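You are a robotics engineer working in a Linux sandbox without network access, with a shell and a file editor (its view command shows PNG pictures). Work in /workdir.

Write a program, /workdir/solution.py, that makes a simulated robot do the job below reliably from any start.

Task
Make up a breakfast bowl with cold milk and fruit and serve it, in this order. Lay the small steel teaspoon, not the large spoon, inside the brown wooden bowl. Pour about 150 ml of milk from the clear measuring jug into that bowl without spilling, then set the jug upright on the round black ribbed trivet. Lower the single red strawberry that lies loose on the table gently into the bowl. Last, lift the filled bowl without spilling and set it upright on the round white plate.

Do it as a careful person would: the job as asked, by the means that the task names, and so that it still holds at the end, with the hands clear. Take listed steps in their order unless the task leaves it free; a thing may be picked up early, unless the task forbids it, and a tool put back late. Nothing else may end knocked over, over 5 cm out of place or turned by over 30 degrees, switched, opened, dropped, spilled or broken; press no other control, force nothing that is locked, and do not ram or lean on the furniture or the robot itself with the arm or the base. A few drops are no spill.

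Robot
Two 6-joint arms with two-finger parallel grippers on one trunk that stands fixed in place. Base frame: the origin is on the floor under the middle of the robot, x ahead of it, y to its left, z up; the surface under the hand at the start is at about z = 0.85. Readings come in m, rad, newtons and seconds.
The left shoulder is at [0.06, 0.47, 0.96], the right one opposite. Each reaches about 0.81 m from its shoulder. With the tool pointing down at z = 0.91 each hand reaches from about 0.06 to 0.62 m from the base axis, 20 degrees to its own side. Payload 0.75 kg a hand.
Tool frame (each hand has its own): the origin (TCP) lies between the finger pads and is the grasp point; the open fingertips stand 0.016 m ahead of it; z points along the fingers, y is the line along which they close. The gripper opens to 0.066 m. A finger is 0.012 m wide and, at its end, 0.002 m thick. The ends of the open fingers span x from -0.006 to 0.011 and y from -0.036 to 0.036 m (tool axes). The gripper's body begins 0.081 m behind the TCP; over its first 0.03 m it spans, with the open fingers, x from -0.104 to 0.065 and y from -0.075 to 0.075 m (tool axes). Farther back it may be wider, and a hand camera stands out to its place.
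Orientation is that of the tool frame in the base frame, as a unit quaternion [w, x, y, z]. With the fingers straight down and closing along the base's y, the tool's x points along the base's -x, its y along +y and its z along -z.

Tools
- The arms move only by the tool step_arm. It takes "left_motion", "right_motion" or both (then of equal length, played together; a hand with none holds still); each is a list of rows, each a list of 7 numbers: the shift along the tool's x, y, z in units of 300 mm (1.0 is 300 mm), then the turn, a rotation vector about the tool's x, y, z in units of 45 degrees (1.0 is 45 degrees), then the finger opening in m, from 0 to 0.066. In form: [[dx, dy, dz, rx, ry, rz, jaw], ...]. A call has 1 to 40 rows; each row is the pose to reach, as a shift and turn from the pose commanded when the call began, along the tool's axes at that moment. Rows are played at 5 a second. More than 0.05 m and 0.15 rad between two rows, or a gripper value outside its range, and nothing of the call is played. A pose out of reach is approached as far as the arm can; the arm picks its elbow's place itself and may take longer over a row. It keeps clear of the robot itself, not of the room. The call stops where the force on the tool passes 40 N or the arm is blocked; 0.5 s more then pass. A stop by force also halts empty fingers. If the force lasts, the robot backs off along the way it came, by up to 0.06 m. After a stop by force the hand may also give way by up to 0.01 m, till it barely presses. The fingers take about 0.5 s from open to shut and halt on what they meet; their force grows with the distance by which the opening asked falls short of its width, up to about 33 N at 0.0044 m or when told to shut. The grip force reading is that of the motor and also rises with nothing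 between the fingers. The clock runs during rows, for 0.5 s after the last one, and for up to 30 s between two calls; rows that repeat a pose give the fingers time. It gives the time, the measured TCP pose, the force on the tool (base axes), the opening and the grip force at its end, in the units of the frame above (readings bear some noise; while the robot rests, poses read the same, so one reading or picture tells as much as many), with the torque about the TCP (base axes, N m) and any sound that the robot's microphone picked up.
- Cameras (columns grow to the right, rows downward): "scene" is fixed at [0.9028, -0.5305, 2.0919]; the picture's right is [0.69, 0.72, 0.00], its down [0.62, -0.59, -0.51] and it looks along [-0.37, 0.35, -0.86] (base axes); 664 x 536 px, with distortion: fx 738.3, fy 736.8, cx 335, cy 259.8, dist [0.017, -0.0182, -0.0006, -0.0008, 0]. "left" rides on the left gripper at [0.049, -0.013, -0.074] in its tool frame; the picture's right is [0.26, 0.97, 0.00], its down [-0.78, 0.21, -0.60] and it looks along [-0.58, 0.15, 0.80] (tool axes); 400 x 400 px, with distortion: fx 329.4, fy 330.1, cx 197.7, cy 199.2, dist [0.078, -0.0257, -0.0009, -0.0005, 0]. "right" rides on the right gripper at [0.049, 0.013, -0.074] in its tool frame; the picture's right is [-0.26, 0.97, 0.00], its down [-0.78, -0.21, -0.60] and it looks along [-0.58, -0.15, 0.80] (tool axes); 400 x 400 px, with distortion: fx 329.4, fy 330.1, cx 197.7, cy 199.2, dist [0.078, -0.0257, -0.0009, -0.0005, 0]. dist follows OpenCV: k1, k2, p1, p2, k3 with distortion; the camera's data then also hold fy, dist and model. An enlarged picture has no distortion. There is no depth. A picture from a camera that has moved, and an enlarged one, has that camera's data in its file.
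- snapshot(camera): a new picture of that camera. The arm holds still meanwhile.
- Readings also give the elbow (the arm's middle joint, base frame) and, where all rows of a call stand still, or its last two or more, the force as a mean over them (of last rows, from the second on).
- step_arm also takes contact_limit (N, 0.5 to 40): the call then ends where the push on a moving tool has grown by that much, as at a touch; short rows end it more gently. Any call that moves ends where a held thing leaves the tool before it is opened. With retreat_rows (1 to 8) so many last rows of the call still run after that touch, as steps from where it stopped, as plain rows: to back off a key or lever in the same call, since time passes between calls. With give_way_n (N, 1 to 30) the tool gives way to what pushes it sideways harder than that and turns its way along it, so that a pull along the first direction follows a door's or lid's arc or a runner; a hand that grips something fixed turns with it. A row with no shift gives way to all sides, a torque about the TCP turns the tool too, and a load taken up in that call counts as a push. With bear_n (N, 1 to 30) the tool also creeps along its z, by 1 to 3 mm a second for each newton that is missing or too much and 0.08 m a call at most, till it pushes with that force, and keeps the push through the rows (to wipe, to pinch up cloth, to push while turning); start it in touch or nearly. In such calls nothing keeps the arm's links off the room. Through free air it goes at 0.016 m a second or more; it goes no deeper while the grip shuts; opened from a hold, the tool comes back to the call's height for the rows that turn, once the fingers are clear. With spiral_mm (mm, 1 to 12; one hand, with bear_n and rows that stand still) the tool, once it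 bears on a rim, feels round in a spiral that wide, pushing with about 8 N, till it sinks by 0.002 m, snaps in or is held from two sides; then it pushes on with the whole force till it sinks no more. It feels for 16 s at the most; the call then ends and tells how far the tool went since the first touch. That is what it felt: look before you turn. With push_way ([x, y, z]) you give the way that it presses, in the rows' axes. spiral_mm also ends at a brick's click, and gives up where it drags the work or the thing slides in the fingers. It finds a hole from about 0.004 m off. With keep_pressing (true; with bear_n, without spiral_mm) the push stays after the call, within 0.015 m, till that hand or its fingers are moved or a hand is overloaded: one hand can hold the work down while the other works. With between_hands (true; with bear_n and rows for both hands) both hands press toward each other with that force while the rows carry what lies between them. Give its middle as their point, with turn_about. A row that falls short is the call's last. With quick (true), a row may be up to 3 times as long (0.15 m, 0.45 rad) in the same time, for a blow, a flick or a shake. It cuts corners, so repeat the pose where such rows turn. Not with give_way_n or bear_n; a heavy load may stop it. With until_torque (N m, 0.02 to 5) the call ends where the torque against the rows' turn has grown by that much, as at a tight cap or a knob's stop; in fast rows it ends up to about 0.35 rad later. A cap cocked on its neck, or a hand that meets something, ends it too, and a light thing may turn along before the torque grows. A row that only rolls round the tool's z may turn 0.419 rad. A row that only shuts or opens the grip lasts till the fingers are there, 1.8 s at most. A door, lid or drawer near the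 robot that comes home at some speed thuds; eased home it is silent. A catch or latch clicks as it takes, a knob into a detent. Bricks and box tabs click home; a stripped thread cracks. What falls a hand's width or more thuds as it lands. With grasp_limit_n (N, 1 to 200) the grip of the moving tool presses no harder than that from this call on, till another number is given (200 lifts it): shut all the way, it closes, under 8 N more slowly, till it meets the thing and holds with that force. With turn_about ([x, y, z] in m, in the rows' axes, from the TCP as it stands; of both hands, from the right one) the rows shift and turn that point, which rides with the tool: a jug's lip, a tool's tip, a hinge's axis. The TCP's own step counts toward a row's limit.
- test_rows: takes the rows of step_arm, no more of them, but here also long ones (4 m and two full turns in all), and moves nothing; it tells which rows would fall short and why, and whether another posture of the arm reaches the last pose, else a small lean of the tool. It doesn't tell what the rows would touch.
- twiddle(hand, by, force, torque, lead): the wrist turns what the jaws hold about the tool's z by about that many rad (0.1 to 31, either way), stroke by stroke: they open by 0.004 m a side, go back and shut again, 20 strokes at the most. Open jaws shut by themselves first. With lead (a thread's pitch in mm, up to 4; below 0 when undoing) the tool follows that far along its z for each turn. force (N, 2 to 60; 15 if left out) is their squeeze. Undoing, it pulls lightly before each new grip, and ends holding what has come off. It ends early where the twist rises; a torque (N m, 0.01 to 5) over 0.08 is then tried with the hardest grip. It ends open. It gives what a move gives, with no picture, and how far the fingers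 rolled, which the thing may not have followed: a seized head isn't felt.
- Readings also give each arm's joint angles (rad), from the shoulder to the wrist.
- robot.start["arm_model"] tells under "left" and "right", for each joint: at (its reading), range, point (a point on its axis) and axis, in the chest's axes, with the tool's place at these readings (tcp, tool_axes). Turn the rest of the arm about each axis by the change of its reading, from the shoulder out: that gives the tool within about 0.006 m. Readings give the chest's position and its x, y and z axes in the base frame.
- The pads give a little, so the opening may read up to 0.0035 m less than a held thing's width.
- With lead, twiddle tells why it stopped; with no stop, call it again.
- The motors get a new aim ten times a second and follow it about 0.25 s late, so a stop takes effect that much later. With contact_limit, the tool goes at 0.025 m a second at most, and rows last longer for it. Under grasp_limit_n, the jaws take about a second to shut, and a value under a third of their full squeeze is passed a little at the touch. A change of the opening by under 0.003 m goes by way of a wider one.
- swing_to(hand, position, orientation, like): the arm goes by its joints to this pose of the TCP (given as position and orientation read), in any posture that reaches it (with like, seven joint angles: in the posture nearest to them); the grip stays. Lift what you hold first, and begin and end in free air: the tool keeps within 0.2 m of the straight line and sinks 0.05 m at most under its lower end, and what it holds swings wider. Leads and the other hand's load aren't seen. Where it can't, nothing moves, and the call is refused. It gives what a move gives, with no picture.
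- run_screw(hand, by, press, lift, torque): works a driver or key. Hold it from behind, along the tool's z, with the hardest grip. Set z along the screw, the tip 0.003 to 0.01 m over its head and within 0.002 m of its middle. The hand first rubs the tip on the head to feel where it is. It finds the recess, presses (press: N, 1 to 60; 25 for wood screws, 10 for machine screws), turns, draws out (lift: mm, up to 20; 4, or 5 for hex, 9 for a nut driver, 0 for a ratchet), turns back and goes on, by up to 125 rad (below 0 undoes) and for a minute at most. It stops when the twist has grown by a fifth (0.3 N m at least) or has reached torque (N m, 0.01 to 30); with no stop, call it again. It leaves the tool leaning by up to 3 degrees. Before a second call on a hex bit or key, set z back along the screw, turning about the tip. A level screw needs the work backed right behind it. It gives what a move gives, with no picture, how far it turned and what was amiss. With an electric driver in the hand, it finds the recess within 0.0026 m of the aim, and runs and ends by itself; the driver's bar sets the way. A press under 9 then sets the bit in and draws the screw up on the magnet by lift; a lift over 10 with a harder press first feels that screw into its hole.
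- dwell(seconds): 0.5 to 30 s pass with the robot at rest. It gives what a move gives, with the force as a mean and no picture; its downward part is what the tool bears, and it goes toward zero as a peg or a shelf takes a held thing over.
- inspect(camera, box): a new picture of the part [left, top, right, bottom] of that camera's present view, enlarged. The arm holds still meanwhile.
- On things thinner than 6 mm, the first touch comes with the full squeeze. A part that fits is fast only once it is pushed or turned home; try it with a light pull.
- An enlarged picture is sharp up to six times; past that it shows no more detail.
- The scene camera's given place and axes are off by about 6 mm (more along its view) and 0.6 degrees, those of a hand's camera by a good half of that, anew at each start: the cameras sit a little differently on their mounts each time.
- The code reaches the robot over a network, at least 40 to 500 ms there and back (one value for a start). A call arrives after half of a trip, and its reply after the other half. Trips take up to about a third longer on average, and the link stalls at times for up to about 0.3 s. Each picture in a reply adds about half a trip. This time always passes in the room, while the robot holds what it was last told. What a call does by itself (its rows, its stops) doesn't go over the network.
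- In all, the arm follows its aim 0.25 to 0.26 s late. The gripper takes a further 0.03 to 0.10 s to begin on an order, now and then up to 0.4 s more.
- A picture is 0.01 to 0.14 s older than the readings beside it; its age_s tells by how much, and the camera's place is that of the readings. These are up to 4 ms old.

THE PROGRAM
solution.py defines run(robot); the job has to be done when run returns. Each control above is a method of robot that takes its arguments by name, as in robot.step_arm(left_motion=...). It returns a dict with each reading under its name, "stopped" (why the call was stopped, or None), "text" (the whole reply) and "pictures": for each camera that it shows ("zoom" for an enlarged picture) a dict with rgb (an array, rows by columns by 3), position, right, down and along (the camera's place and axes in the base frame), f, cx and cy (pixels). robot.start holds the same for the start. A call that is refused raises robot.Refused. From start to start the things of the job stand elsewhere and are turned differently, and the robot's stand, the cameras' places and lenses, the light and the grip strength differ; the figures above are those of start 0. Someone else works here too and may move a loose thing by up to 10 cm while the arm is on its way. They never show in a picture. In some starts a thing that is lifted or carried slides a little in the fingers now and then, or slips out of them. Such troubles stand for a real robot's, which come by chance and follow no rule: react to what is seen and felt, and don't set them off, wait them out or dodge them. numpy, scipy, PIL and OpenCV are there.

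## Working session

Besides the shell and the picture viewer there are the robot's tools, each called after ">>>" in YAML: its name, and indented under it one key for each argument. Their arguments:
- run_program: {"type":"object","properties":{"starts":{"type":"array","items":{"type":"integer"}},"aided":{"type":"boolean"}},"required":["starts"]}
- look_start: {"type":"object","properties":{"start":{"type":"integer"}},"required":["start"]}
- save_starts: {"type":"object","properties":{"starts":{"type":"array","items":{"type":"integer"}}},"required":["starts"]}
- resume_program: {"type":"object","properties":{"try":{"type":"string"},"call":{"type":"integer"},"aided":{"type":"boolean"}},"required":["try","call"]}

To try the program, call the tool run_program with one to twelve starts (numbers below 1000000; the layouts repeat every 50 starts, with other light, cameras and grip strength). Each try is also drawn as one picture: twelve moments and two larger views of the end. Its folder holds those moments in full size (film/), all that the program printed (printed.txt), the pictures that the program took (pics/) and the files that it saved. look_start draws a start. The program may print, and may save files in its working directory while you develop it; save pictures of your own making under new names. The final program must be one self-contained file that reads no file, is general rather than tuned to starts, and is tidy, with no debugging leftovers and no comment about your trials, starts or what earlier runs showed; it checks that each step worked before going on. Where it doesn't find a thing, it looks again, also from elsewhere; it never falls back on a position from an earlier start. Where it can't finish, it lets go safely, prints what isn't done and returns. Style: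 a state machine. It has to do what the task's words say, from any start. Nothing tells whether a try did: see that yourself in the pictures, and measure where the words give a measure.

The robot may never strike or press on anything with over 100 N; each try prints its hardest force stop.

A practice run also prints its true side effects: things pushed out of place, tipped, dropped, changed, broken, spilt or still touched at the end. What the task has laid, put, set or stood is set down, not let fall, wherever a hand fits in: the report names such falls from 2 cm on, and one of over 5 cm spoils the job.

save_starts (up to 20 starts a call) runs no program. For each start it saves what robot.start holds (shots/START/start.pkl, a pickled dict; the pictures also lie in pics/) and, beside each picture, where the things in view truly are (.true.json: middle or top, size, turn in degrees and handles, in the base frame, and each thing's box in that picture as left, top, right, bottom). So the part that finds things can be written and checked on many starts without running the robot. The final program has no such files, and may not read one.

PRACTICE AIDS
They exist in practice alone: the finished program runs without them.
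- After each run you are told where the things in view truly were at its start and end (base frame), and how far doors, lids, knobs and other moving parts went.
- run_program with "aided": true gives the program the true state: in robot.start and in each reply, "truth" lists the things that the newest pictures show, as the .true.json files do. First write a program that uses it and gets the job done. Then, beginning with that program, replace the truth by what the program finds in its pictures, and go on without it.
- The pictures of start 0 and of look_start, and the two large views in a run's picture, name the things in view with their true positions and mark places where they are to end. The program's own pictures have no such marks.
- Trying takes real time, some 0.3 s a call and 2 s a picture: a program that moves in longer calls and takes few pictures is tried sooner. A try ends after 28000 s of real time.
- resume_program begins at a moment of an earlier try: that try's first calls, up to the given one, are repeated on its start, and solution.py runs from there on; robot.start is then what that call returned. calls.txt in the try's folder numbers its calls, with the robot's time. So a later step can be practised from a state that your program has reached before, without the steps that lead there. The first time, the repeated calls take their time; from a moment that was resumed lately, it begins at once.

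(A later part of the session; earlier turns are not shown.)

```bash
cd /workdir && cat dev/src/c_arm.py dev/src/d_plan.py
```

```text
# ---------------------------------------------------------------- arms

class Kinematics:
    """Waist, shoulder, elbow and a roll-pitch-roll wrist; all angles right-handed."""

    def __init__(self, model, chest):
        self.used = [i for i, (low, high) in enumerate(model["range"]) if high > low]
        mirror = np.sign(model["axis"][0][2])
        self.sign = np.array([mirror, 1, 1, mirror, 1, mirror])
        self.limits = np.sort(np.array(model["range"])[self.used] * self.sign[:, None], 1)
        shoulder, elbow, wrist = np.array(model["point"])[self.used][[1, 2, 4]]
        self.shoulder = shoulder + chest
        self.upper = np.linalg.norm(elbow - shoulder)
        self.fore = np.linalg.norm(wrist - elbow)
        self.hand = np.linalg.norm(model["tcp"] - wrist)
        self.crook = np.arccos((elbow - shoulder)[2] / self.upper) - model["at"][1]

    def angles(self, reading):
        return np.array(reading)[self.used] * self.sign

    def reading(self, q):
        reading = np.zeros(7)
        reading[self.used] = q * self.sign
        return reading.tolist()

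    def chain(self, q):
        """The tool's pose, and a point on and the axis of each joint."""
        q = np.moveaxis(q, -1, 0)
        waist = shift(self.shoulder) @ turn(Z, q[0])
        elbow = waist @ turn(Y, q[1] + self.crook) @ shift(Z, self.upper)
        wrist = elbow @ turn(Y, q[2] - self.crook) @ shift(Z, self.fore) @ turn(Z, q[3])
        tool = wrist @ turn(Y, q[4]) @ turn(Z, q[5]) @ shift(Z, self.hand)
        frames = np.stack([waist, waist, elbow, wrist, wrist, tool @ shift(Z, -self.hand)], -3)
        return tool, origin(frames), np.einsum("...jab,jb->...ja", frames[..., :3, :3], [Z, Y, Y, Z, Y, Z])

    def forward(self, q):
        return self.chain(q)[0]

    def reach(self, wrist):
        """The first three angles that bring the wrist to this point, or as near as can be."""
        wrist = wrist - self.shoulder
        cos = ((wrist ** 2).sum(-1) - self.upper ** 2 - self.fore ** 2) / (2 * self.upper * self.fore)
        bend = np.arccos(np.clip(cos, -1, 1))
        lean = np.arctan2(apart(wrist, 0), wrist[..., 2])
        lean -= np.arctan2(self.fore * np.sin(bend), self.upper + self.fore * np.cos(bend))
        return [bearing(wrist), lean - self.crook, bend + self.crook]

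    def solve(self, tool, branch):
        """The posture for this pose whose wrist is pitched to the side given by branch, 1 or -1."""
        arm = self.reach(apply(tool, -self.hand * Z))
        m = np.swapaxes(turn(Z, arm[0]) @ turn(Y, arm[1] + arm[2]), -1, -2) @ tool
        wrist = [bearing(branch * m[..., 2]), branch * np.arccos(np.clip(m[..., 2, 2], -1, 1)),
                 bearing(branch * m[..., 2, :2] * (-1, 1))]
        return np.stack(arm + wrist, -1)

    def raised(self, q, heights):
        """Postures like q with the wrist higher by each of these heights."""
        wrist = self.chain(q)[1][-1] - self.shoulder
        higher = wrist + np.outer(heights, Z)
        higher[:, :2] *= np.minimum(np.sqrt(np.maximum(max(norm(wrist), 0.56) ** 2 - higher[:, 2:] ** 2, 0.01))
                                    / apart(wrist, 0), 1)
        return np.c_[np.stack(self.reach(higher + self.shoulder), 1), np.tile(q[3:], (len(higher), 1))]

    def room(self, path):
        """The least angle along a path to a joint's end, a straight elbow or a straight wrist."""
        ends = np.minimum(path - self.limits[:, 0], self.limits[:, 1] - path).min(-1)
        room = np.min([ends, (path[..., 2] - self.crook) / 2 - 0.1, np.abs(path[..., 4]) - 0.15], 0).min(-1)
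        return np.where(np.abs(np.diff(path, axis=-2)).max((-1, -2), initial=0) < 1.2, room, -1)


class PoseError:
    """How far the tool truly lies from its reading, learnt from the poses that were seen.

    A Gaussian process whose main part is linear in the offsets and the sag of the joints and
    in the misplacement of the arm's foot, of the tool and of the scene camera.
    """

    SPREAD = np.repeat([0.03, 0.008, 0.015, 0.003, 0.0007, 0.005, 0.01], [6, 6, 3, 3, 3, 3, 3])
    LOCAL = np.repeat([0.002, 0.008], 3)
    NOISE = np.repeat([0.0004, 0.002], 3)

    def __init__(self, kinematics):
        self.kinematics = kinematics
        self.seen = []

    def basis(self, q):
        tool, points, axes = self.kinematics.chain(q)
        levers, frame = origin(tool)[..., None, :] - points, np.swapaxes(tool[..., :3, :3], -1, -2)
        zero = np.zeros_like(frame)
        eye, swept = zero + np.eye(3), np.cross(axes, levers)
        load = np.cross(axes, apply(tool, np.array([[-0.01, 0, -0.11]])) - points)[..., 2]
        sag = np.tanh(load / [1, 0.4, 0.3, 0.04, 0.04, 0.005])[..., None]
        twists = np.block([[swept, axes], [swept * sag, axes * sag], [eye * (1, 1, 0.1), zero],
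                           [np.cross(eye, levers[..., :1, :]), eye], [frame, zero], [zero, frame],
                           [eye * (origin(tool) - TABLE * Z)[..., None, :], zero]])
        return np.swapaxes(twists, -1, -2) * self.SPREAD

    def kinship(self, q):
        return np.exp(-0.5 * (((self.postures - q[..., None, :]) / [0.4, 0.3, 0.4, 0.6, 0.5, 0.8]) ** 2).sum(-1))

    def add(self, q, twist, covariance):
        self.seen.append((q, self.basis(q), twist, covariance + np.diag(self.NOISE ** 2)))
        self.postures = np.array([seen[0] for seen in self.seen])
        basis = np.concatenate([seen[1] for seen in self.seen])
        kernel = basis @ basis.T + np.kron(self.kinship(self.postures), np.diag(self.LOCAL ** 2))
        for i, seen in enumerate(self.seen):
            kernel[6 * i:6 * i + 6, 6 * i:6 * i + 6] += seen[3]
        weights = np.linalg.solve(kernel, np.concatenate([seen[2] for seen in self.seen]))
        self.linear, self.local = basis.T @ weights, weights.reshape(-1, 6) * self.LOCAL ** 2

    def at(self, q):
        return self.basis(q) @ self.linear + self.kinship(q) @ self.local if self.seen else np.zeros(6)


# The three edges that outline a fingertip in the hand camera; y counts from the pad outward.
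FINGER_EDGES = np.array([[[14.7, 15.5, -14.0], [8.6, 3.25, 15.4]],
                         [[8.6, 0.05, 15.4], [-0.7, 0.05, 15.4]],
                         [[-0.7, 0.05, 15.4], [-14.7, 3.9, -24.0]]]) / 1000


def fit_camera_mount(view, opening):
    """How far the camera sits off its given place, from a view posed in the tool's frame."""
    along = np.linspace(0.12, 0.88, 10)[:, None]
    finger = FINGER_EDGES[:, :1] * (1 - along) + FINGER_EDGES[:, 1:] * along + (0, opening / 2, 0)
    points = np.r_[finger, finger * (1, -1, 1)]
    uv = view.project(points)
    normals = unit(uv[:, -1:] - uv[:, :1])[..., ::-1] * (-1, 1) * np.repeat([1, -1], 3)[:, None, None]
    points, normals = points.reshape(-1, 3), np.repeat(normals[:, 0], len(along), 0)
    trials = np.mgrid[-12:13:1.5, -12:13:1.5, -18:19:3].reshape(3, -1).T / 1000 @ view.pose[:3, :3].T
    uv = view.project(points - trials[:, None])
    contrast = pixels(view.dark, uv - 4 * normals) - pixels(view.dark, uv + 4 * normals)
    offset = trials[np.argmax(np.clip(np.nan_to_num(contrast), -0.3, 0.3).mean(1))]
    for reach in (10, 5, 4):
        steps = np.arange(-reach, reach + 0.1, 0.33)
        uv = view.project(points - offset)
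        at, drop = steepest_drop(pixels(view.dark, uv[:, None] + normals[:, None] * steps[:, None]), steps)
        fit = least_squares(lambda x: (((view.project(points - x) - uv) * normals).sum(1) - at) * (drop > 0.04),
                            offset, loss="soft_l1", x_scale=1e-3)
        offset = fit.x
    return offset, np.mean((drop > 0.04) & (np.abs(fit.fun) < 1))


class Arm:
    """One arm with its hand camera. Poses are true ones; the readings are corrected for."""

    FRICTION = np.array([0.003, 0.012, 0.004, 0.003, 0.003, 0.003])
    FINGER = np.array([(4, 2, 16)] + [(x, y, z) for half, y, z in ((10, 8, 0), (17, 16, -20), (30, 24, -55))
                                      for x in (-half, half)]) / 1000
    BODY = np.array([(x, y, z) for x in (-38, 33) for y in (-75, -38, 0, 38, 75) for z in (-78, -100)]
                    + [(x, y, z) for x, z in ((-113, -113), (-100, -96), (-70, -137), (62, -83), (50, -68))
                       for y in (-25, 25)]) / 1000

    def __init__(self, robot, side, readings):
        self.robot, self.side, self.readings = robot, side, readings
        self.kin = Kinematics(robot.start["arm_model"][side], np.array(robot.start["chest position"]))
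        self.error = PoseError(self.kin)
        self.parked = np.array([0.7 * np.sign(self.kin.shoulder[1]), -0.3, 1.6, 0, 1.7, 0])
        self.counter = None
        self.mounts = []
        self.jaw = OPEN
        self.strain = np.zeros(6)
        self.load = self.grip = None

    def read(self, name):
        return self.readings[f"{self.side}_{name}"]

    @property
    def q(self):
        return self.kin.angles(self.read("joint angles"))

    @property
    def read_tool(self):
        return pose(Rotation.from_quat(np.roll(self.read("orientation"), -1)).as_matrix(), self.read("position"))

    @property
    def tool(self):
        return nudge(self.read_tool, self.error.at(self.q))

    @property
    def carried(self):
        """The frame of the thing in the hand; grip is the tool's pose in that frame."""
        return self.tool @ inverse(self.grip)

    def hand(self, jaw):
        """Points on the hand, in the tool's frame."""
        finger = self.FINGER + jaw / 2 * Y
        return np.r_[finger, finger * (1, -1, 1), self.BODY]

    # -- seeing

    def mounted(self, data):
        """The picture, posed in the tool's frame."""
        view = View(data)
        view = view.placed(inverse(self.read_tool) @ view.pose)
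        if len(self.mounts) < 5 and self.read("opening") > 0.06:
            offset, support = fit_camera_mount(view, self.read("opening"))
            if support > 0.6:
                self.mounts.append(offset)
        return view.placed(shift(np.median(self.mounts or [np.zeros(3)], 0)) @ view.pose)

    def look(self):
        """A new picture of the hand camera, which also tells where the hand is."""
        reply = self.robot.snapshot(camera=self.side)
        view = self.mounted(reply["pictures"][self.side])
        self.learn(view, self.q, self.read_tool)
        KEEP(self.side, view.placed(self.tool @ view.pose), reply, self.tool)  #DEV
        return view.placed(self.tool @ view.pose)

    def learn(self, view, q, read_tool):
        guess = nudge(read_tool, self.error.at(q))
        found = self.counter.locate(view.placed(guess @ view.pose), 30 if self.error.seen else 70)
        if not found:
            LOG('  ', self.side, 'look: no match')  #DEV
            return
        camera, rays, points = found
        tool = camera @ inverse(view.pose)
        errors = [sighting_error(nudge(tool, step) @ view.pose, rays, points) for step in 1e-5 * np.eye(7, 6)]
        slopes = (np.array(errors[:6]) - errors[6]) / 1e-5
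        patches = len(np.unique(np.round(points / 0.04), axis=0))
        covariance = inverse(slopes @ slopes.T) * 2 * len(points) / patches * (1 + (60 / len(points)) ** 2)
        covariance[:3, :3] += np.eye(3) * (0.006 * norm(points.mean(0) - origin(tool))) ** 2
        self.error.add(q, gap(read_tool, tool), covariance)
        LOG('  ', self.side, 'look', len(points), 'err', FMT(gap(read_tool, tool)), 'new', FMT(gap(guess, tool)), 'sd', FMT(np.sqrt(np.diag(covariance))))  #DEV

    # -- moving

    def solve(self, tools, branch=None):
        """The postures that truly bring the tool to these poses."""
        branch = branch or np.sign(self.q[4])
        q = self.kin.solve(tools, branch)
        for _ in range(2):
            q = self.kin.solve(nudge(tools, -self.error.at(q)), branch)
        return q

    def note(self, reply):
        """Takes over the readings of a reply; False if the call was stopped."""
        self.readings.update(reply)
        if reply["stopped"] or 'sound' in reply['text']: LOG('STOP', reply["stopped"], [l for l in reply['text'].split('\n') if 'sound' in l], self.read('contact_force'))  #DEV
        if reply["stopped"]:
            self.strain = np.zeros(6)
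        if self.load and self.read("opening") < self.load.WIDTH[0]:
            name, self.load = self.load.name, None
            raise Trouble(f"the {name} slipped out of the fingers")
        return not reply["stopped"]

    def command(self, rows, **options):
        motion = [[*map(float, row), self.jaw] for row in rows]
        return self.note(self.robot.step_arm(**{f"{self.side}_motion": motion}, **options))

    def play(self, path, speed=0.25):
        """Runs through the postures, easing in and out, each joint led by its friction."""
        path = np.r_[[self.q], path]
        tools = self.kin.forward(path)
        steps = gap(tools[:-1], tools[1:])
        cost = np.max([norm(steps[:, :3], axis=1), 0.35 * norm(steps[:, 3:], axis=1),
                       0.15 * np.abs(np.diff(path, axis=0)).max(1)], 0)
        least = np.maximum(norm(steps[:, :3], axis=1) / 0.16, norm(steps[:, 3:], axis=1) / 0.48)
        clock = np.r_[0, np.cumsum(np.maximum(cost / speed, least) + 1e-9)]
        phase = np.linspace(0, 1, int(clock[-1] * 5) + 4)
        times = clock[-1] * phase ** 2 * (3 - 2 * phase)
        path = np.stack([np.interp(times, clock, joint) for joint in path.T], 1)
        strains = [self.strain]
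        for step in np.diff(path, axis=0):
            strains.append(np.clip(strains[-1] + 3 * step, -self.FRICTION, self.FRICTION))
        aims = self.kin.forward(path + strains - self.strain)
        for first in range(0, len(aims) - 1, 40):
            rows = gap(np.eye(4), inverse(aims[first]) @ aims[first + 1:first + 41])
            if not self.command(rows / np.repeat([0.3, np.pi / 4], 3)):
                return False
        self.strain = np.clip(strains[-1] + path[-1] - self.q, -self.FRICTION, self.FRICTION)
        return True

    def follow(self, tools, speed=0.1):
        """Through these poses; False if it was stopped."""
        path = self.solve(tools)
        if self.kin.room(path) < -0.09:
            raise Trouble("a pose is out of reach")
        done = self.play(path, speed)
        if VERBOSE: LOG('      step', self.side, tools[-1][:3, 3], FMT(gap(tools[-1], self.tool)), self.read('contact_force'))  #DEV
        return done

    def miss(self, goal):
        twist = gap(self.tool, goal)
        return max(norm(twist[:3]), 0.1 * norm(twist[3:]))

    def move(self, goal, within=0.004, speed=0.1):
        """Straight to the goal, correcting until the tool is there."""
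        pushed = 0
        while self.miss(goal) > within and pushed < 0.04:
            self.follow(line(self.tool, goal), speed)
            pushed += max(self.miss(goal), 0.006)
        if self.miss(goal) > within + 0.008:
            raise Trouble("the arm is held up")

    def swing(self, q):
        """By the joints to the posture q."""
        tool = self.kin.forward(q)
        self.strain = np.zeros(6)
        return self.note(self.robot.swing_to(
            hand=self.side, position=origin(tool).tolist(), like=self.kin.reading(q),
            orientation=np.roll(Rotation.from_matrix(tool[:3, :3]).as_quat(), 1).tolist()))

    def set_jaw(self, opening, force=200):
        self.jaw, self.load = opening, None
        self.command(np.zeros((5 if opening else 10, 6)), grasp_limit_n=force)
        return self.read("opening")


# ---------------------------------------------------------------- planning

APPROACH = 0.07
LIFT = 0.035
ALL_ROUND = turn(Z, rad(np.arange(0, 360, 15)))


def descents(frames, height):
    """For each frame, the way down onto it from that height."""
    return shift(Z, np.linspace(height, 0, 3)) @ frames[:, None]


def tipped(degrees):
    """The jug's frame when tipped so far, in a frame at the bowl whose x points toward the jug."""
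    back = np.interp(degrees, [0, 30, 45, 60], [0.095, 0.05, 0.03, 0.02])
    high = np.interp(degrees, [0, 15, 30, 45, 60], [0.183, 0.173, 0.153, 0.126, 0.1])
    return shift(X, back) @ shift(Z, high) @ turn(Y, -rad(degrees)) @ shift(-Jug.LIP)


def segment_distance(points, start, end):
    along, points = (end - start)[..., None, :], points - start[..., None, :]
    share = np.clip((points * along).sum(-1) / (along ** 2).sum(-1), 0, 1)
    return norm(points - share[..., None] * along, axis=-1)


class Planner:
    """Chooses grips, postures and ways that are in reach and keep clear of the other things.

    A stage is a stack of alternatives, each a short run of frames for the held thing.
    """

    def __init__(self, arms, things):
        self.arms, self.things = arms, things

    @staticmethod
    def limbs(tool, joints):
        """Points along the forearm and the back of the hand."""
        elbow, wrist, palm = joints[..., 2, :], joints[..., 3, :], apply(tool, -0.13 * Z)
        return np.concatenate([np.linspace(elbow, wrist, 7, axis=-2), np.linspace(wrist, palm, 3, axis=-2)], -2)

    def distance(self, points, arm, skip):
        """From the nearest of the points to anything but this arm and the things in skip."""
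        other = self.arms[arm is self.arms[0]]
        tool, joints, _ = other.kin.chain(other.q)
        posts = [thing.posts for thing in self.things if thing.frame is not None and thing not in skip]
        posts.append([(*point + 0.04 * Z, 0, 0.06) for point in self.limbs(tool, joints)[::2]])
        posts.append([(*apply(tool, -0.07 * Z) + 0.08 * Z, 0, 0.12), (*arm.kin.shoulder + 0.03 * Z, 0, 0.085)])
        least = np.inf
        for *top, inner, outer in np.concatenate(posts):
            radius, above = apart(points, top), points[..., 2] - top[2]
            beside = np.maximum(radius - outer, inner - radius) if inner else radius - outer
            outside = np.hypot(np.maximum(beside, 0), np.maximum(above, 0))
            least = np.minimum(least, outside + np.minimum(np.maximum(beside, above), 0))
        return least.min(-1)

    def clearance(self, arm, q, thing=None, grip=None, support=None):
        """The free space in each posture, about a hand that is empty, at a thing or gripping it."""
        tool, joints, _ = arm.kin.chain(q)
        tool = nudge(tool, arm.error.at(q))
        jaw = OPEN if thing is None else thing.JAWS[grip is not None]
        hand, limbs = apply(tool, arm.hand(jaw)), self.limbs(tool, joints)
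        lowest = (hand[..., -len(arm.BODY):, 2] if thing else hand[..., 2]).min(-1)
        gaps = [self.distance(hand, arm, [thing]), self.distance(limbs, arm, [thing]) - 0.035,
                lowest - TABLE, limbs[..., 2].min(-1) - TABLE - 0.04]
        if grip is not None:
            load = apply(tool @ inverse(grip), thing.HULL)
            inside = [other for other in self.things if other.support and other.support in (thing, support)]
            gaps.append(self.distance(load, arm, [thing, support, *inside]))
            hand = np.concatenate([hand, load], -2)
        for link in (1, 2):
            gaps.append(segment_distance(hand, joints[..., link, :], joints[..., link + 1, :]).min(-1) - 0.035)
        return np.min(gaps, 0)

    def rate(self, arm, tools, branch, *held):
        """The postures for these runs of poses and how awkward each run is; infinite if impossible."""
        paths, cost = arm.kin.solve(tools, branch), np.full(len(tools), np.inf)
        hopeful = arm.kin.room(paths) > -0.101
        hopeful &= norm(apply(tools, -arm.kin.hand * Z) - arm.kin.shoulder, axis=-1).max(1) < 0.62
        if hopeful.any():
            paths[hopeful] = arm.solve(tools[hopeful], branch)
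            room, free = arm.kin.room(paths[hopeful]), self.clearance(arm, paths[hopeful], *held).min(1)
            awkward = np.maximum(1 - room / 0.25, 0) ** 2 + 3 * np.maximum(1 - free / 0.025, 0) ** 2
            cost[hopeful] = np.where((room > 0) & (free > 0.002), awkward, np.inf)
        return paths, cost

    def carry(self, arm, thing, grip, q, start, end):
        """Postures that take a thing from one frame to another, level and low where that can be."""
        spin = gap(start, end)[5]
        share = np.linspace(0, 1, 25)
        aside = np.cross(Z, unit(origin(end) - origin(start)))
        ways = [(2 * rise + abs(bulge) + 0.03 * abs(yaw), rise, bulge, yaw) for rise in (0, 0.02, 0.06, 0.1)
                for bulge in (0, 0.04, -0.04, 0.09, -0.09, 0.15, -0.15) for yaw in (spin, spin - np.copysign(2 * np.pi, spin))]
        runs = []
        for _, rise, bulge, yaw in ways:
            rest = gap(start, turn(Z, -yaw) @ end)[3:]
            places = np.linspace(origin(start), origin(end), 25) + np.outer(np.sin(np.pi * share), bulge * aside)
            places[:, 2] = places[:, 2].max() + rise
            across = shift(places) @ turn(Z, share * yaw) @ turn(rest, share) @ pose(start[:3, :3])
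            runs.append(np.r_[shift(origin(across[0]) - origin(start), share[3::5]) @ start, across,
                              shift(origin(across[-1]) - origin(end), share[20::-5]) @ end])
        paths, cost = self.rate(arm, np.array(runs) @ grip, np.sign(q[4]), thing, grip)
        cost += [3 * way[0] for way in ways]
        return paths[np.argmin(cost)], cost.min()

    def deliver(self, arm, thing, grip, q, start, stage, support):
        """The best alternative of a stage: its cost, its frames, the way there and its first posture."""
        paths, cost = self.rate(arm, stage @ grip, np.sign(q[4]), thing, grip, support)
        cost += 0.05 * np.abs(paths[:, 0] - q).sum(1)
        best = (np.inf, None, None, None)
        for count, i in enumerate(np.argsort(cost)[:8]):
            if cost[i] >= best[0] or count > 2 and np.isfinite(best[0]):
                break
            way, effort = self.carry(arm, thing, grip, q, start, stage[i, 0])
            best = min(best, (cost[i] + effort, stage[i], way, paths[i, 0]), key=lambda plan: plan[0])
        return best

    def take(self, thing, stages):
        """The arm, grip and posture to start from that best serve all the (stage, support) to come."""
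        grips, frame = thing.GRIPS, thing.frame
        lifted = shift(Z, LIFT) @ frame
        tools = np.stack([frame @ grips @ shift(Z, -APPROACH), frame @ grips, lifted @ grips], 1)
        choices = []
        for arm in self.arms:
            for branch in (1, -1):
                paths, cost = self.rate(arm, tools, branch, thing)
                cost += 1 + grips[:, 2, 2]
                for i in np.flatnonzero(np.isfinite(cost)):
                    hope, q = cost[i], paths[i, -1]
                    for stage, support in stages:
                        postures, costs = self.rate(arm, stage @ grips[i], branch, thing, grips[i], support)
                        costs += 0.05 * np.abs(postures[:, 0] - q).sum(1)
                        hope, q = hope + costs.min(), postures[np.argmin(costs), 0]
                    choices.append((hope, cost[i], arm, grips[i], paths[i]))
        best = (np.inf, None, None, None)
        for count, (hope, cost, arm, grip, path) in enumerate(sorted(choices, key=lambda choice: choice[0])):
            if hope >= best[0] or count > 3 and np.isfinite(best[0]):
                break
            start, q = lifted, path[-1]
            for stage, support in stages:
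                effort, frames, _, q = self.deliver(arm, thing, grip, q, start, stage, support)
                cost += effort
                if frames is None:
                    break
                start = frames[0]
            best = min(best, (cost, arm, grip, path[0]), key=lambda plan: plan[0])
        return best

    def transit(self, arm, goal):
        """Postures up, across and down that take the empty hand to the posture goal."""
        needed = min(0.04, self.clearance(arm, np.array([arm.q, goal])).min() - 0.004)
        ways = []
        for height in np.arange(0.95, 1.41, 0.05):
            up, down = (arm.kin.raised(q, np.linspace(0, max(height - arm.kin.chain(q)[1][-1, 2], 0), 8))
                        for q in (arm.q, goal))
            way = up, np.linspace(up[-1], down[-1], 40), down[::-1]
            free = [self.clearance(arm, part) for part in way]
            spare = min(np.concatenate(free).min() - needed, free[1][4:-4].min() - 0.04)
            ways.append((min(spare, 0) - 0.01 * height, way))
        return max(ways, key=lambda way: way[0])[1]

    def vantage(self, arm, target, shunned=None):
        """A posture whose camera looks at the target, if possible not from the shunned direction."""
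        above = turn(Y, rad(201)) @ shift((0.08, 0, -0.24))
        tools = combine(shift(target), ALL_ROUND[::2], turn(Y, rad([15, 30, 45])), ALL_ROUND[::2], above)
        paths, cost = self.rate(arm, tools[:, None], 1)
        sight = unit(apply(tools, np.array([0.049, 0, -0.074])) - target)
        cost += 0.05 * np.abs(paths[:, 0, 3::2]).sum(1) - sight[:, 2]
        if shunned is not None:
            cost += 2 * np.maximum(sight @ shunned, -0.3)
        return paths[np.argmin(cost), 0] if np.isfinite(cost.min()) else None
```

```bash
cd /workdir && cat dev/src/e_job.py dev/src/z_dev.py
```

```text
# ---------------------------------------------------------------- the job

class State(Enum):
    SURVEY = "look over the counter"
    TAKE_SPOON = "pick up the teaspoon"
    LAY_SPOON = "lay the teaspoon in the bowl"
    TAKE_JUG = "pick up the jug"
    POUR = "pour the milk"
    STAND_JUG = "set the jug on the trivet"
    TAKE_BERRY = "pick up the strawberry"
    LOWER_BERRY = "lower the strawberry into the bowl"
    TAKE_BOWL = "lift the bowl"
    SERVE = "set the bowl on the plate"
    CLEAR = "draw the hands back"
    DONE = "done"


class Breakfast:
    """The state machine. Each state's method does its step, checks it and returns the next state."""

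    PORTION = 150
    TRIES = 6

    def __init__(self, robot):
        self.robot = robot
        readings = dict(robot.start)
        self.arms = [Arm(robot, side, readings) for side in ("left", "right")]
        self.things = Bowl(), Plate(), Trivet(), Jug(), Strawberry(), Teaspoon()
        self.bowl, self.plate, self.trivet, self.jug, self.berry, self.spoon = self.things
        self.planner = Planner(self.arms, self.things)
        self.overview = View(robot.start["pictures"]["scene"])
        self.poured = 0

    def run(self):
        state, troubles = State.SURVEY, Counter()
        while state is not State.DONE:
            LOG('==', state.name, self.arm.readings['time'], 'cpu', _time.process_time())  #DEV
            try:
                state = getattr(self, state.name.lower())()
            except (Trouble, self.robot.Refused) as trouble:
                print(f"While trying to {state.value}: {trouble}.")
                LOG('TROUBLE', trouble)  #DEV
                troubles[state] += 1
                if troubles[state] >= self.TRIES:
                    return self.give_up(state)
        print(f"Breakfast is served, with about {self.poured:.0f} ml of milk.")

    def give_up(self, state):
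        for step in (self.put_aside, self.let_go, self.clear):
            try:
                step()
            except (Trouble, self.robot.Refused) as trouble:
                print(f"While giving up: {trouble}.")
        states = list(State)
        print("Not done: " + "; ".join(left.value for left in states[states.index(state):-2] or [state]) + ".")

    # -- the states

    def survey(self):
        first = [(arm, arm.mounted(self.robot.snapshot(camera=arm.side)["pictures"][arm.side]), arm.q, arm.read_tool)
                 for arm in self.arms]
        self.clear()
        counter = CounterMap([self.zoom(place, 0.24) for place in table_grid([0.36, 0.72], [-0.34, 0, 0.36]).reshape(-1, 3)])
        for arm, *sighting in first:
            arm.counter = counter
            arm.learn(*sighting)
        return State.TAKE_SPOON

    def take_spoon(self):
        self.find(self.bowl, self.spoon)
        self.take(self.spoon, self.spoon_stage())
        return State.LAY_SPOON

    def lay_spoon(self):
        if not self.arm.load:
            return State.TAKE_SPOON
        self.arm.move(self.bring(self.spoon_stage, self.bowl)[-1] @ self.arm.grip, 0.002, 0.05)
        self.let_go(self.bowl)
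        self.zoom(self.bowl.place)  #DEV
        return State.TAKE_JUG

    def take_jug(self):
        self.find(self.bowl, self.trivet, self.jug)
        self.take(self.jug, *[self.pouring_stage()] * self.thirsty(), self.trivet_stage())
        return State.POUR if self.thirsty() else State.STAND_JUG

    def pour(self):
        if not self.arm.load:
            return State.TAKE_JUG
        arm, watcher = self.arm, self.idle_arm
        spot = self.bring(self.pouring_stage, self.bowl)[0] @ inverse(tipped(0))
        self.look_from_above(watcher, self.bowl.place, spot[:3, 0])

        def tip(start, end, speed):
            arm.follow(spot @ tipped(np.linspace(start, end, 2 + int(abs(end - start) / 4))[1:]) @ arm.grip, speed)

        angle = 50
        tip(0, angle, 0.09)
        arm.move(spot @ tipped(angle) @ arm.grip)
        while self.thirsty() and angle < 85:
            tip(50, angle, 0.05)
            while self.poured < self.PORTION - 8 and angle < 85:
                step = np.interp(self.poured, [0, 90, 125], [1.5, 1.2, 0.6])
                tip(angle, angle + step, 0.05)
                angle += step
                self.measure_milk(watcher)
                LOG('   pour', angle, np.degrees(np.arccos(arm.carried[2, 2])), 'ml', self.poured, 't', arm.readings['time'], TRUE(self.jug, arm.carried))  #DEV
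            tip(angle, 50, 0.15)
            arm.note(self.robot.dwell(seconds=3))
            self.measure_milk(watcher)
            LOG('   settled', self.poured)  #DEV
        tip(50, 0, 0.09)
        self.jug.fill(250 - self.poured)
        self.travel(watcher, watcher.parked)
        if self.thirsty():
            raise Trouble("too little milk came")
        return State.STAND_JUG

    def stand_jug(self):
        if not self.arm.load:
            return State.TAKE_JUG
        self.set_down(self.bring(self.trivet_stage, self.trivet)[-1])
        self.let_go(self.trivet)
        self.find(self.jug)
        return State.TAKE_BERRY

    def take_berry(self):
        self.find(self.bowl, self.berry)
        self.take(self.berry, self.berry_stage())
        return State.LOWER_BERRY

    def lower_berry(self):
        if not self.arm.load:
            return State.TAKE_BERRY
        self.arm.move(self.bring(self.berry_stage, self.bowl)[-1] @ self.arm.grip, 0.002, 0.04)
        self.let_go(self.bowl)
        self.zoom(self.bowl.place)  #DEV
        return State.TAKE_BOWL

    def take_bowl(self):
        self.find(self.plate, self.bowl)
        self.take(self.bowl, self.plate_stage())
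        return State.SERVE

    def serve(self):
        if not self.arm.load:
            return State.TAKE_BOWL
        self.set_down(self.bring(self.plate_stage, self.plate)[-1])
        self.let_go(self.plate)
        self.find(self.bowl)
        return State.CLEAR

    def clear(self):
        for arm in self.arms:
            self.travel(arm, arm.parked)
        return State.DONE

    # -- where things are to go

    def thirsty(self):
        return bool(self.poured < self.PORTION - 10)

    def spoon_stage(self):
        leaning = shift((-0.072, 0, 0.066)) @ turn(Y, rad(27)) @ shift((0.05, 0, -0.002))
        frames = combine(shift(self.bowl.place), ALL_ROUND, leaning, turn(X, rad([0, -15, 15])))
        return descents(frames, 0.08), self.bowl

    def pouring_stage(self):
        return combine(shift(self.bowl.place), ALL_ROUND)[:, None] @ tipped(np.arange(0, 80, 13)), None

    def trivet_stage(self):
        return descents(combine(shift(self.trivet.place + Trivet.TOP * Z), ALL_ROUND), 0.03), self.trivet

    def berry_stage(self):
        beside_spoon = combine(shift(self.bowl.place), turn(Z, bearing(self.spoon.frame[:3, 0])),
                               shift([(-0.003, 0.028, 0.031), (-0.003, -0.028, 0.031)]))
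        frames = combine(beside_spoon, ALL_ROUND[::2], turn(X, rad([0, -15, 15, -30, 30])), shift((-0.005, 0, -0.015)))
        return descents(frames, 0.08), self.bowl

    def plate_stage(self):
        return descents(combine(shift(self.plate.place + Plate.TOP * Z), ALL_ROUND), 0.035), self.plate

    # -- seeing

    @property
    def idle_arm(self):
        return self.arms[self.arm is self.arms[0]]

    def zoom(self, place, radius=0.13):
        """An enlarged picture of the scene around that place."""
        middle, half = self.overview.project(place), radius / self.overview.footprint(place)
        size = np.array(self.overview.rgb.shape[1::-1])
        box = np.r_[np.clip(middle - half, 0, size - 60), np.clip(middle + half, 60, size)]
        reply = self.robot.inspect(camera="scene", box=box.astype(int).tolist())
        KEEP('zoom', View(reply["pictures"]["zoom"]), reply)  #DEV
        return View(reply["pictures"]["zoom"])

    def refit(self, thing, guess, view=None):
        """Takes over the thing's frame if it is surely seen near the guess."""
        frame, sure = thing.fit(view or self.zoom(apply(guess, thing.POSTS[0][2] / 2 * Z)), guess)
        LOG('   fit', thing.name, 'hand' if view else 'scene', sure, origin(frame), FMT(gap(guess, frame)), TRUE(thing, frame))  #DEV
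        if sure > thing.SURE:
            thing.frame = frame
        return sure > thing.SURE

    def spot(self, thing, view, enlarge):
        """Seeks the thing where it was last seen, then all over the picture."""
        close = None if enlarge else view
        if thing.frame is not None and self.refit(thing, thing.frame, close):
            return True
        return any(self.refit(thing, guess, close) for guess in thing.candidates(view))

    def glance(self, *wanted):
        """Brings the loose things up to date from the scene camera; returns the wanted ones not seen."""
        view, missing = View(self.robot.snapshot(camera="scene")["pictures"]["scene"]), []
        for thing in self.things:
            if thing not in wanted:
                if thing.support or thing is self.arm.load:
                    continue
                if thing.frame is not None:
                    frame, sure = thing.fit(view, thing.frame)
                    if sure > 0.8 * thing.SURE and apart(origin(frame), thing.place) < 0.008:
                        continue
            if not self.spot(thing, view, True) and thing in wanted:
                missing.append(thing)
        return missing

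    def look_from_above(self, arm, place, shunned=None):
        posture = self.planner.vantage(arm, place, shunned)
        if posture is not None:
            self.travel(arm, posture)
        return arm.look()

    def find(self, *wanted):
        """Finds these things, with the hand cameras where the scene camera does not show them."""
        for thing in self.glance(*wanted):
            places = [thing.place] if thing.frame is not None else []
            places += list(table_grid([0.33, 0.55], [-0.01, 0.24, -0.26]).reshape(-1, 3))
            for place in places:
                arm = self.idle_arm if self.arm.load else self.arms[int(place[1] < 0)]
                found = self.spot(thing, self.look_from_above(arm, place), False)
                self.travel(arm, arm.parked)
                if found:
                    break
            else:
                raise Trouble(f"the {thing.name} is not to be seen")

    def recheck(self, thing, arm):
        """Has a last look at the thing, with the hand camera if that shows it; True if it is still there."""
        before = thing.frame
        seen = self.refit(thing, before, arm.look()) or self.refit(thing, before)
        return seen and apart(thing.place, origin(before)) < 0.015 and abs(gap(before, thing.frame)[5]) < 0.35

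    def measure_milk(self, watcher):
        levels, scores = np.arange(0.009, 0.05, 0.0002), 0
        for view in (self.zoom(self.bowl.place + 0.04 * Z, 0.1), watcher.look()):
            frame, sure = self.bowl.fit(view, self.bowl.frame)
            if sure > self.bowl.SURE:
                scores = scores + self.bowl.milk_scores(view, origin(frame), levels)
                _s = self.bowl.milk_scores(view, origin(frame), levels); LOG('      milk', sure, _s.max(), levels[_s.argmax()])  #DEV
        if np.max(scores) > 0.3:
            self.poured = self.bowl.millilitres(levels[np.argmax(scores)])

    # -- handling

    def travel(self, arm, goal):
        """Takes the empty hand to a posture, over whatever is in between."""
        for _ in range(3):
            if np.abs(arm.q - goal).max() < 0.08:
                return
            up, across, down = self.planner.transit(arm, goal)
            if np.abs(across[:, 4]).min() > 0.15:
                arm.play(np.r_[up, across, down])
            elif arm.play(up) and arm.swing(across[-1]):
                arm.play(down)
        raise Trouble("the arm is held up")

    def take(self, thing, *stages):
        """Grips the thing in a way that suits the stages to come, and lifts it."""
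        self.clear()
        cost, arm, grip, posture = self.planner.take(thing, stages)
        if arm is None:
            raise Trouble(f"there is no way to hold the {thing.name} that will do")
        LOG('   plan', cost, arm.side, 'lean', np.degrees(np.arccos(-grip[2, 2])), 'cam up', grip[2, 0], posture)  #DEV
        self.arm = arm
        self.travel(arm, posture)
        try:
            if not self.recheck(thing, arm):
                raise Trouble(f"the {thing.name} is no longer where it was")
            arm.set_jaw(thing.JAWS[0])
            arm.move(thing.frame @ grip @ shift(Z, -0.035), 0.002, 0.06)
            arm.look()
            arm.move(thing.frame @ grip, 0.0015, 0.04)
            arm.look(); LOG('   at grasp', FMT(gap(thing.frame @ grip, arm.tool)), TRUE(thing, thing.frame))  #DEV
            width = arm.set_jaw(0, thing.FORCE)
            LOG('   width', width, arm.read('finger_force'))  #DEV
            if not thing.WIDTH[0] < width < thing.WIDTH[1]:
                arm.set_jaw(thing.JAWS[0])
                raise Trouble(f"the fingers did not close on the {thing.name}")
        except Trouble:
            self.withdraw()
            raise
        arm.load, arm.grip = thing, inverse(thing.frame) @ arm.tool
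        arm.grip = arm.grip @ shift(Y, origin(inverse(arm.grip) @ grip)[1])
        arm.move(shift(Z, LIFT) @ arm.tool, 0.005, 0.04)
        self.zoom(thing.place); arm.look(); LOG('   lifted', TRUE(thing, arm.carried), arm.read('opening'))  #DEV

    def bring(self, stage, target):
        """Carries the held thing to the start of the stage, wherever its target now is."""
        arm, thing = self.arm, self.arm.load
        self.glance(target)
        cost, frames, way, _ = self.planner.deliver(arm, thing, arm.grip, arm.q, arm.carried, *stage())
        if frames is None:
            raise Trouble(f"there is no way to the {target.name}")
        LOG('   carry', cost)  #DEV
        arm.play(way, thing.SPEED)
        arm.move(frames[0] @ arm.grip, 0.006, thing.SPEED)
        before = target.place
        if not self.recheck(target, arm):
            self.find(target)
        if apart(target.place, before) > 0.015:
            raise Trouble(f"the {target.name} has moved")
        self.zoom(origin(arm.carried)); LOG('   brought', TRUE(thing, arm.carried), arm.read('opening'))  #DEV
        return shift(target.place - before) @ frames

    def set_down(self, frame):
        """Lowers the held thing until what is under it keeps the hand from sinking."""
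        arm, unmet = self.arm, 0
        goal = frame @ arm.grip
        arm.move(shift(Z, 0.012) @ goal, 0.003, 0.04)
        for _ in range(16):
            height = origin(arm.tool)[2]
            arm.follow((shift(Z, height - 0.004 - goal[2, 3]) @ goal)[None], 0.03)
            unmet = max(0, unmet + 0.003 - height + origin(arm.tool)[2])
            LOG('      down', FMT(gap(goal, arm.tool)), unmet, arm.read('contact_force'))  #DEV
            if unmet > 0.008:
                break
        self.zoom(origin(frame)); LOG('   down', TRUE(arm.load, arm.carried))  #DEV

    def let_go(self, support=None):
        arm, thing = self.arm, self.arm.load
        if thing:
            thing.frame, thing.support = arm.carried, support
            if hasattr(support, "TOP"):
                thing.frame = shift((*thing.place[:2], TABLE + support.TOP)) @ turn(Z, bearing(thing.frame[:3, 0]))
            tool = arm.tool
            arm.set_jaw(thing.JAWS[1])
            self.zoom(thing.place); LOG('   opened', FMT(gap(tool, arm.tool)), TRUE(thing, thing.frame))  #DEV
            self.withdraw(tool)

    def withdraw(self, tool=None):
        """Backs the empty hand off along its fingers and takes it out of the way."""
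        arm = self.arm
        tool = arm.tool if tool is None else tool
        for back in (0.02, APPROACH):
            tools = line(arm.tool, tool @ shift(Z, -back))
            if arm.kin.room(arm.solve(tools)) > -0.09:
                arm.follow(tools, 0.06)
        self.travel(arm, arm.parked)
        arm.set_jaw(OPEN)

    def put_aside(self):
        pass


def run(robot):
    try:  #DEV
        Breakfast(robot).run()  #DEV
    finally:  #DEV
        DUMP()  #DEV
    return  #DEV
    Breakfast(robot).run()
import pickle as _pk, time as _time  #DEV
np.set_printoptions(suppress=True, linewidth=200, precision=3, legacy='1.25')  #DEV
VERBOSE = False  #DEV
def FMT(t): return '[%.1f %.1f %.1f | %.1f %.1f %.1f]' % (*(t[:3] * 1000), *np.degrees(t[3:]))  #DEV
_logf = None  #DEV
def LOG(*a):  #DEV
    global _logf  #DEV
    if _logf is None: _logf = open('log.txt', 'w')  #DEV
    print(*[round(float(x), 4) if isinstance(x, (float, np.floating)) else x for x in a], file=_logf, flush=True)  #DEV
_kept, _true = [], {}  #DEV
def KEEP(kind, view, reply, tool=None):  #DEV
    for t in reply.get('truth', []):  #DEV
        if 'centre' in t: _true[t['name']] = t  #DEV
    _kept.append(dict(kind=kind, jpg=cv2.imencode('.png', view.rgb.astype(np.uint8))[1], pose=view.pose, focal=view.focal, centre=view.centre, dist=view.dist, truth=dict(_true), tool=tool))  #DEV
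def TRUE(thing, frame):  #DEV
    t = _true.get({'jug': 'measuring jug', 'plate': 'side plate'}.get(thing.name, thing.name))  #DEV
    if not t: return '#%d' % (len(_kept) - 1)  #DEV
    c = apply(frame, np.array({'jug': (.0145, 0, .0725), 'wooden bowl': (0, 0, .0315), 'teaspoon': (0, 0, .007), 'strawberry': (0, 0, .013), 'plate': (0, 0, .01), 'trivet': (0, 0, .009)}[thing.name]))  #DEV
    return '#%d true-est [%.0f %.0f %.0f] yaw %.0f tilt %s/%.1f' % (len(_kept) - 1, *((t['centre'] - c) * 1000), np.degrees(wrap(rad(t['yaw']) - bearing(frame[:3, 0]))), t['tilt'], np.degrees(np.arccos(min(1, frame[2, 2]))))  #DEV
def DUMP(): _pk.dump(_kept, open('views.pkl', 'wb'))  #DEV
```

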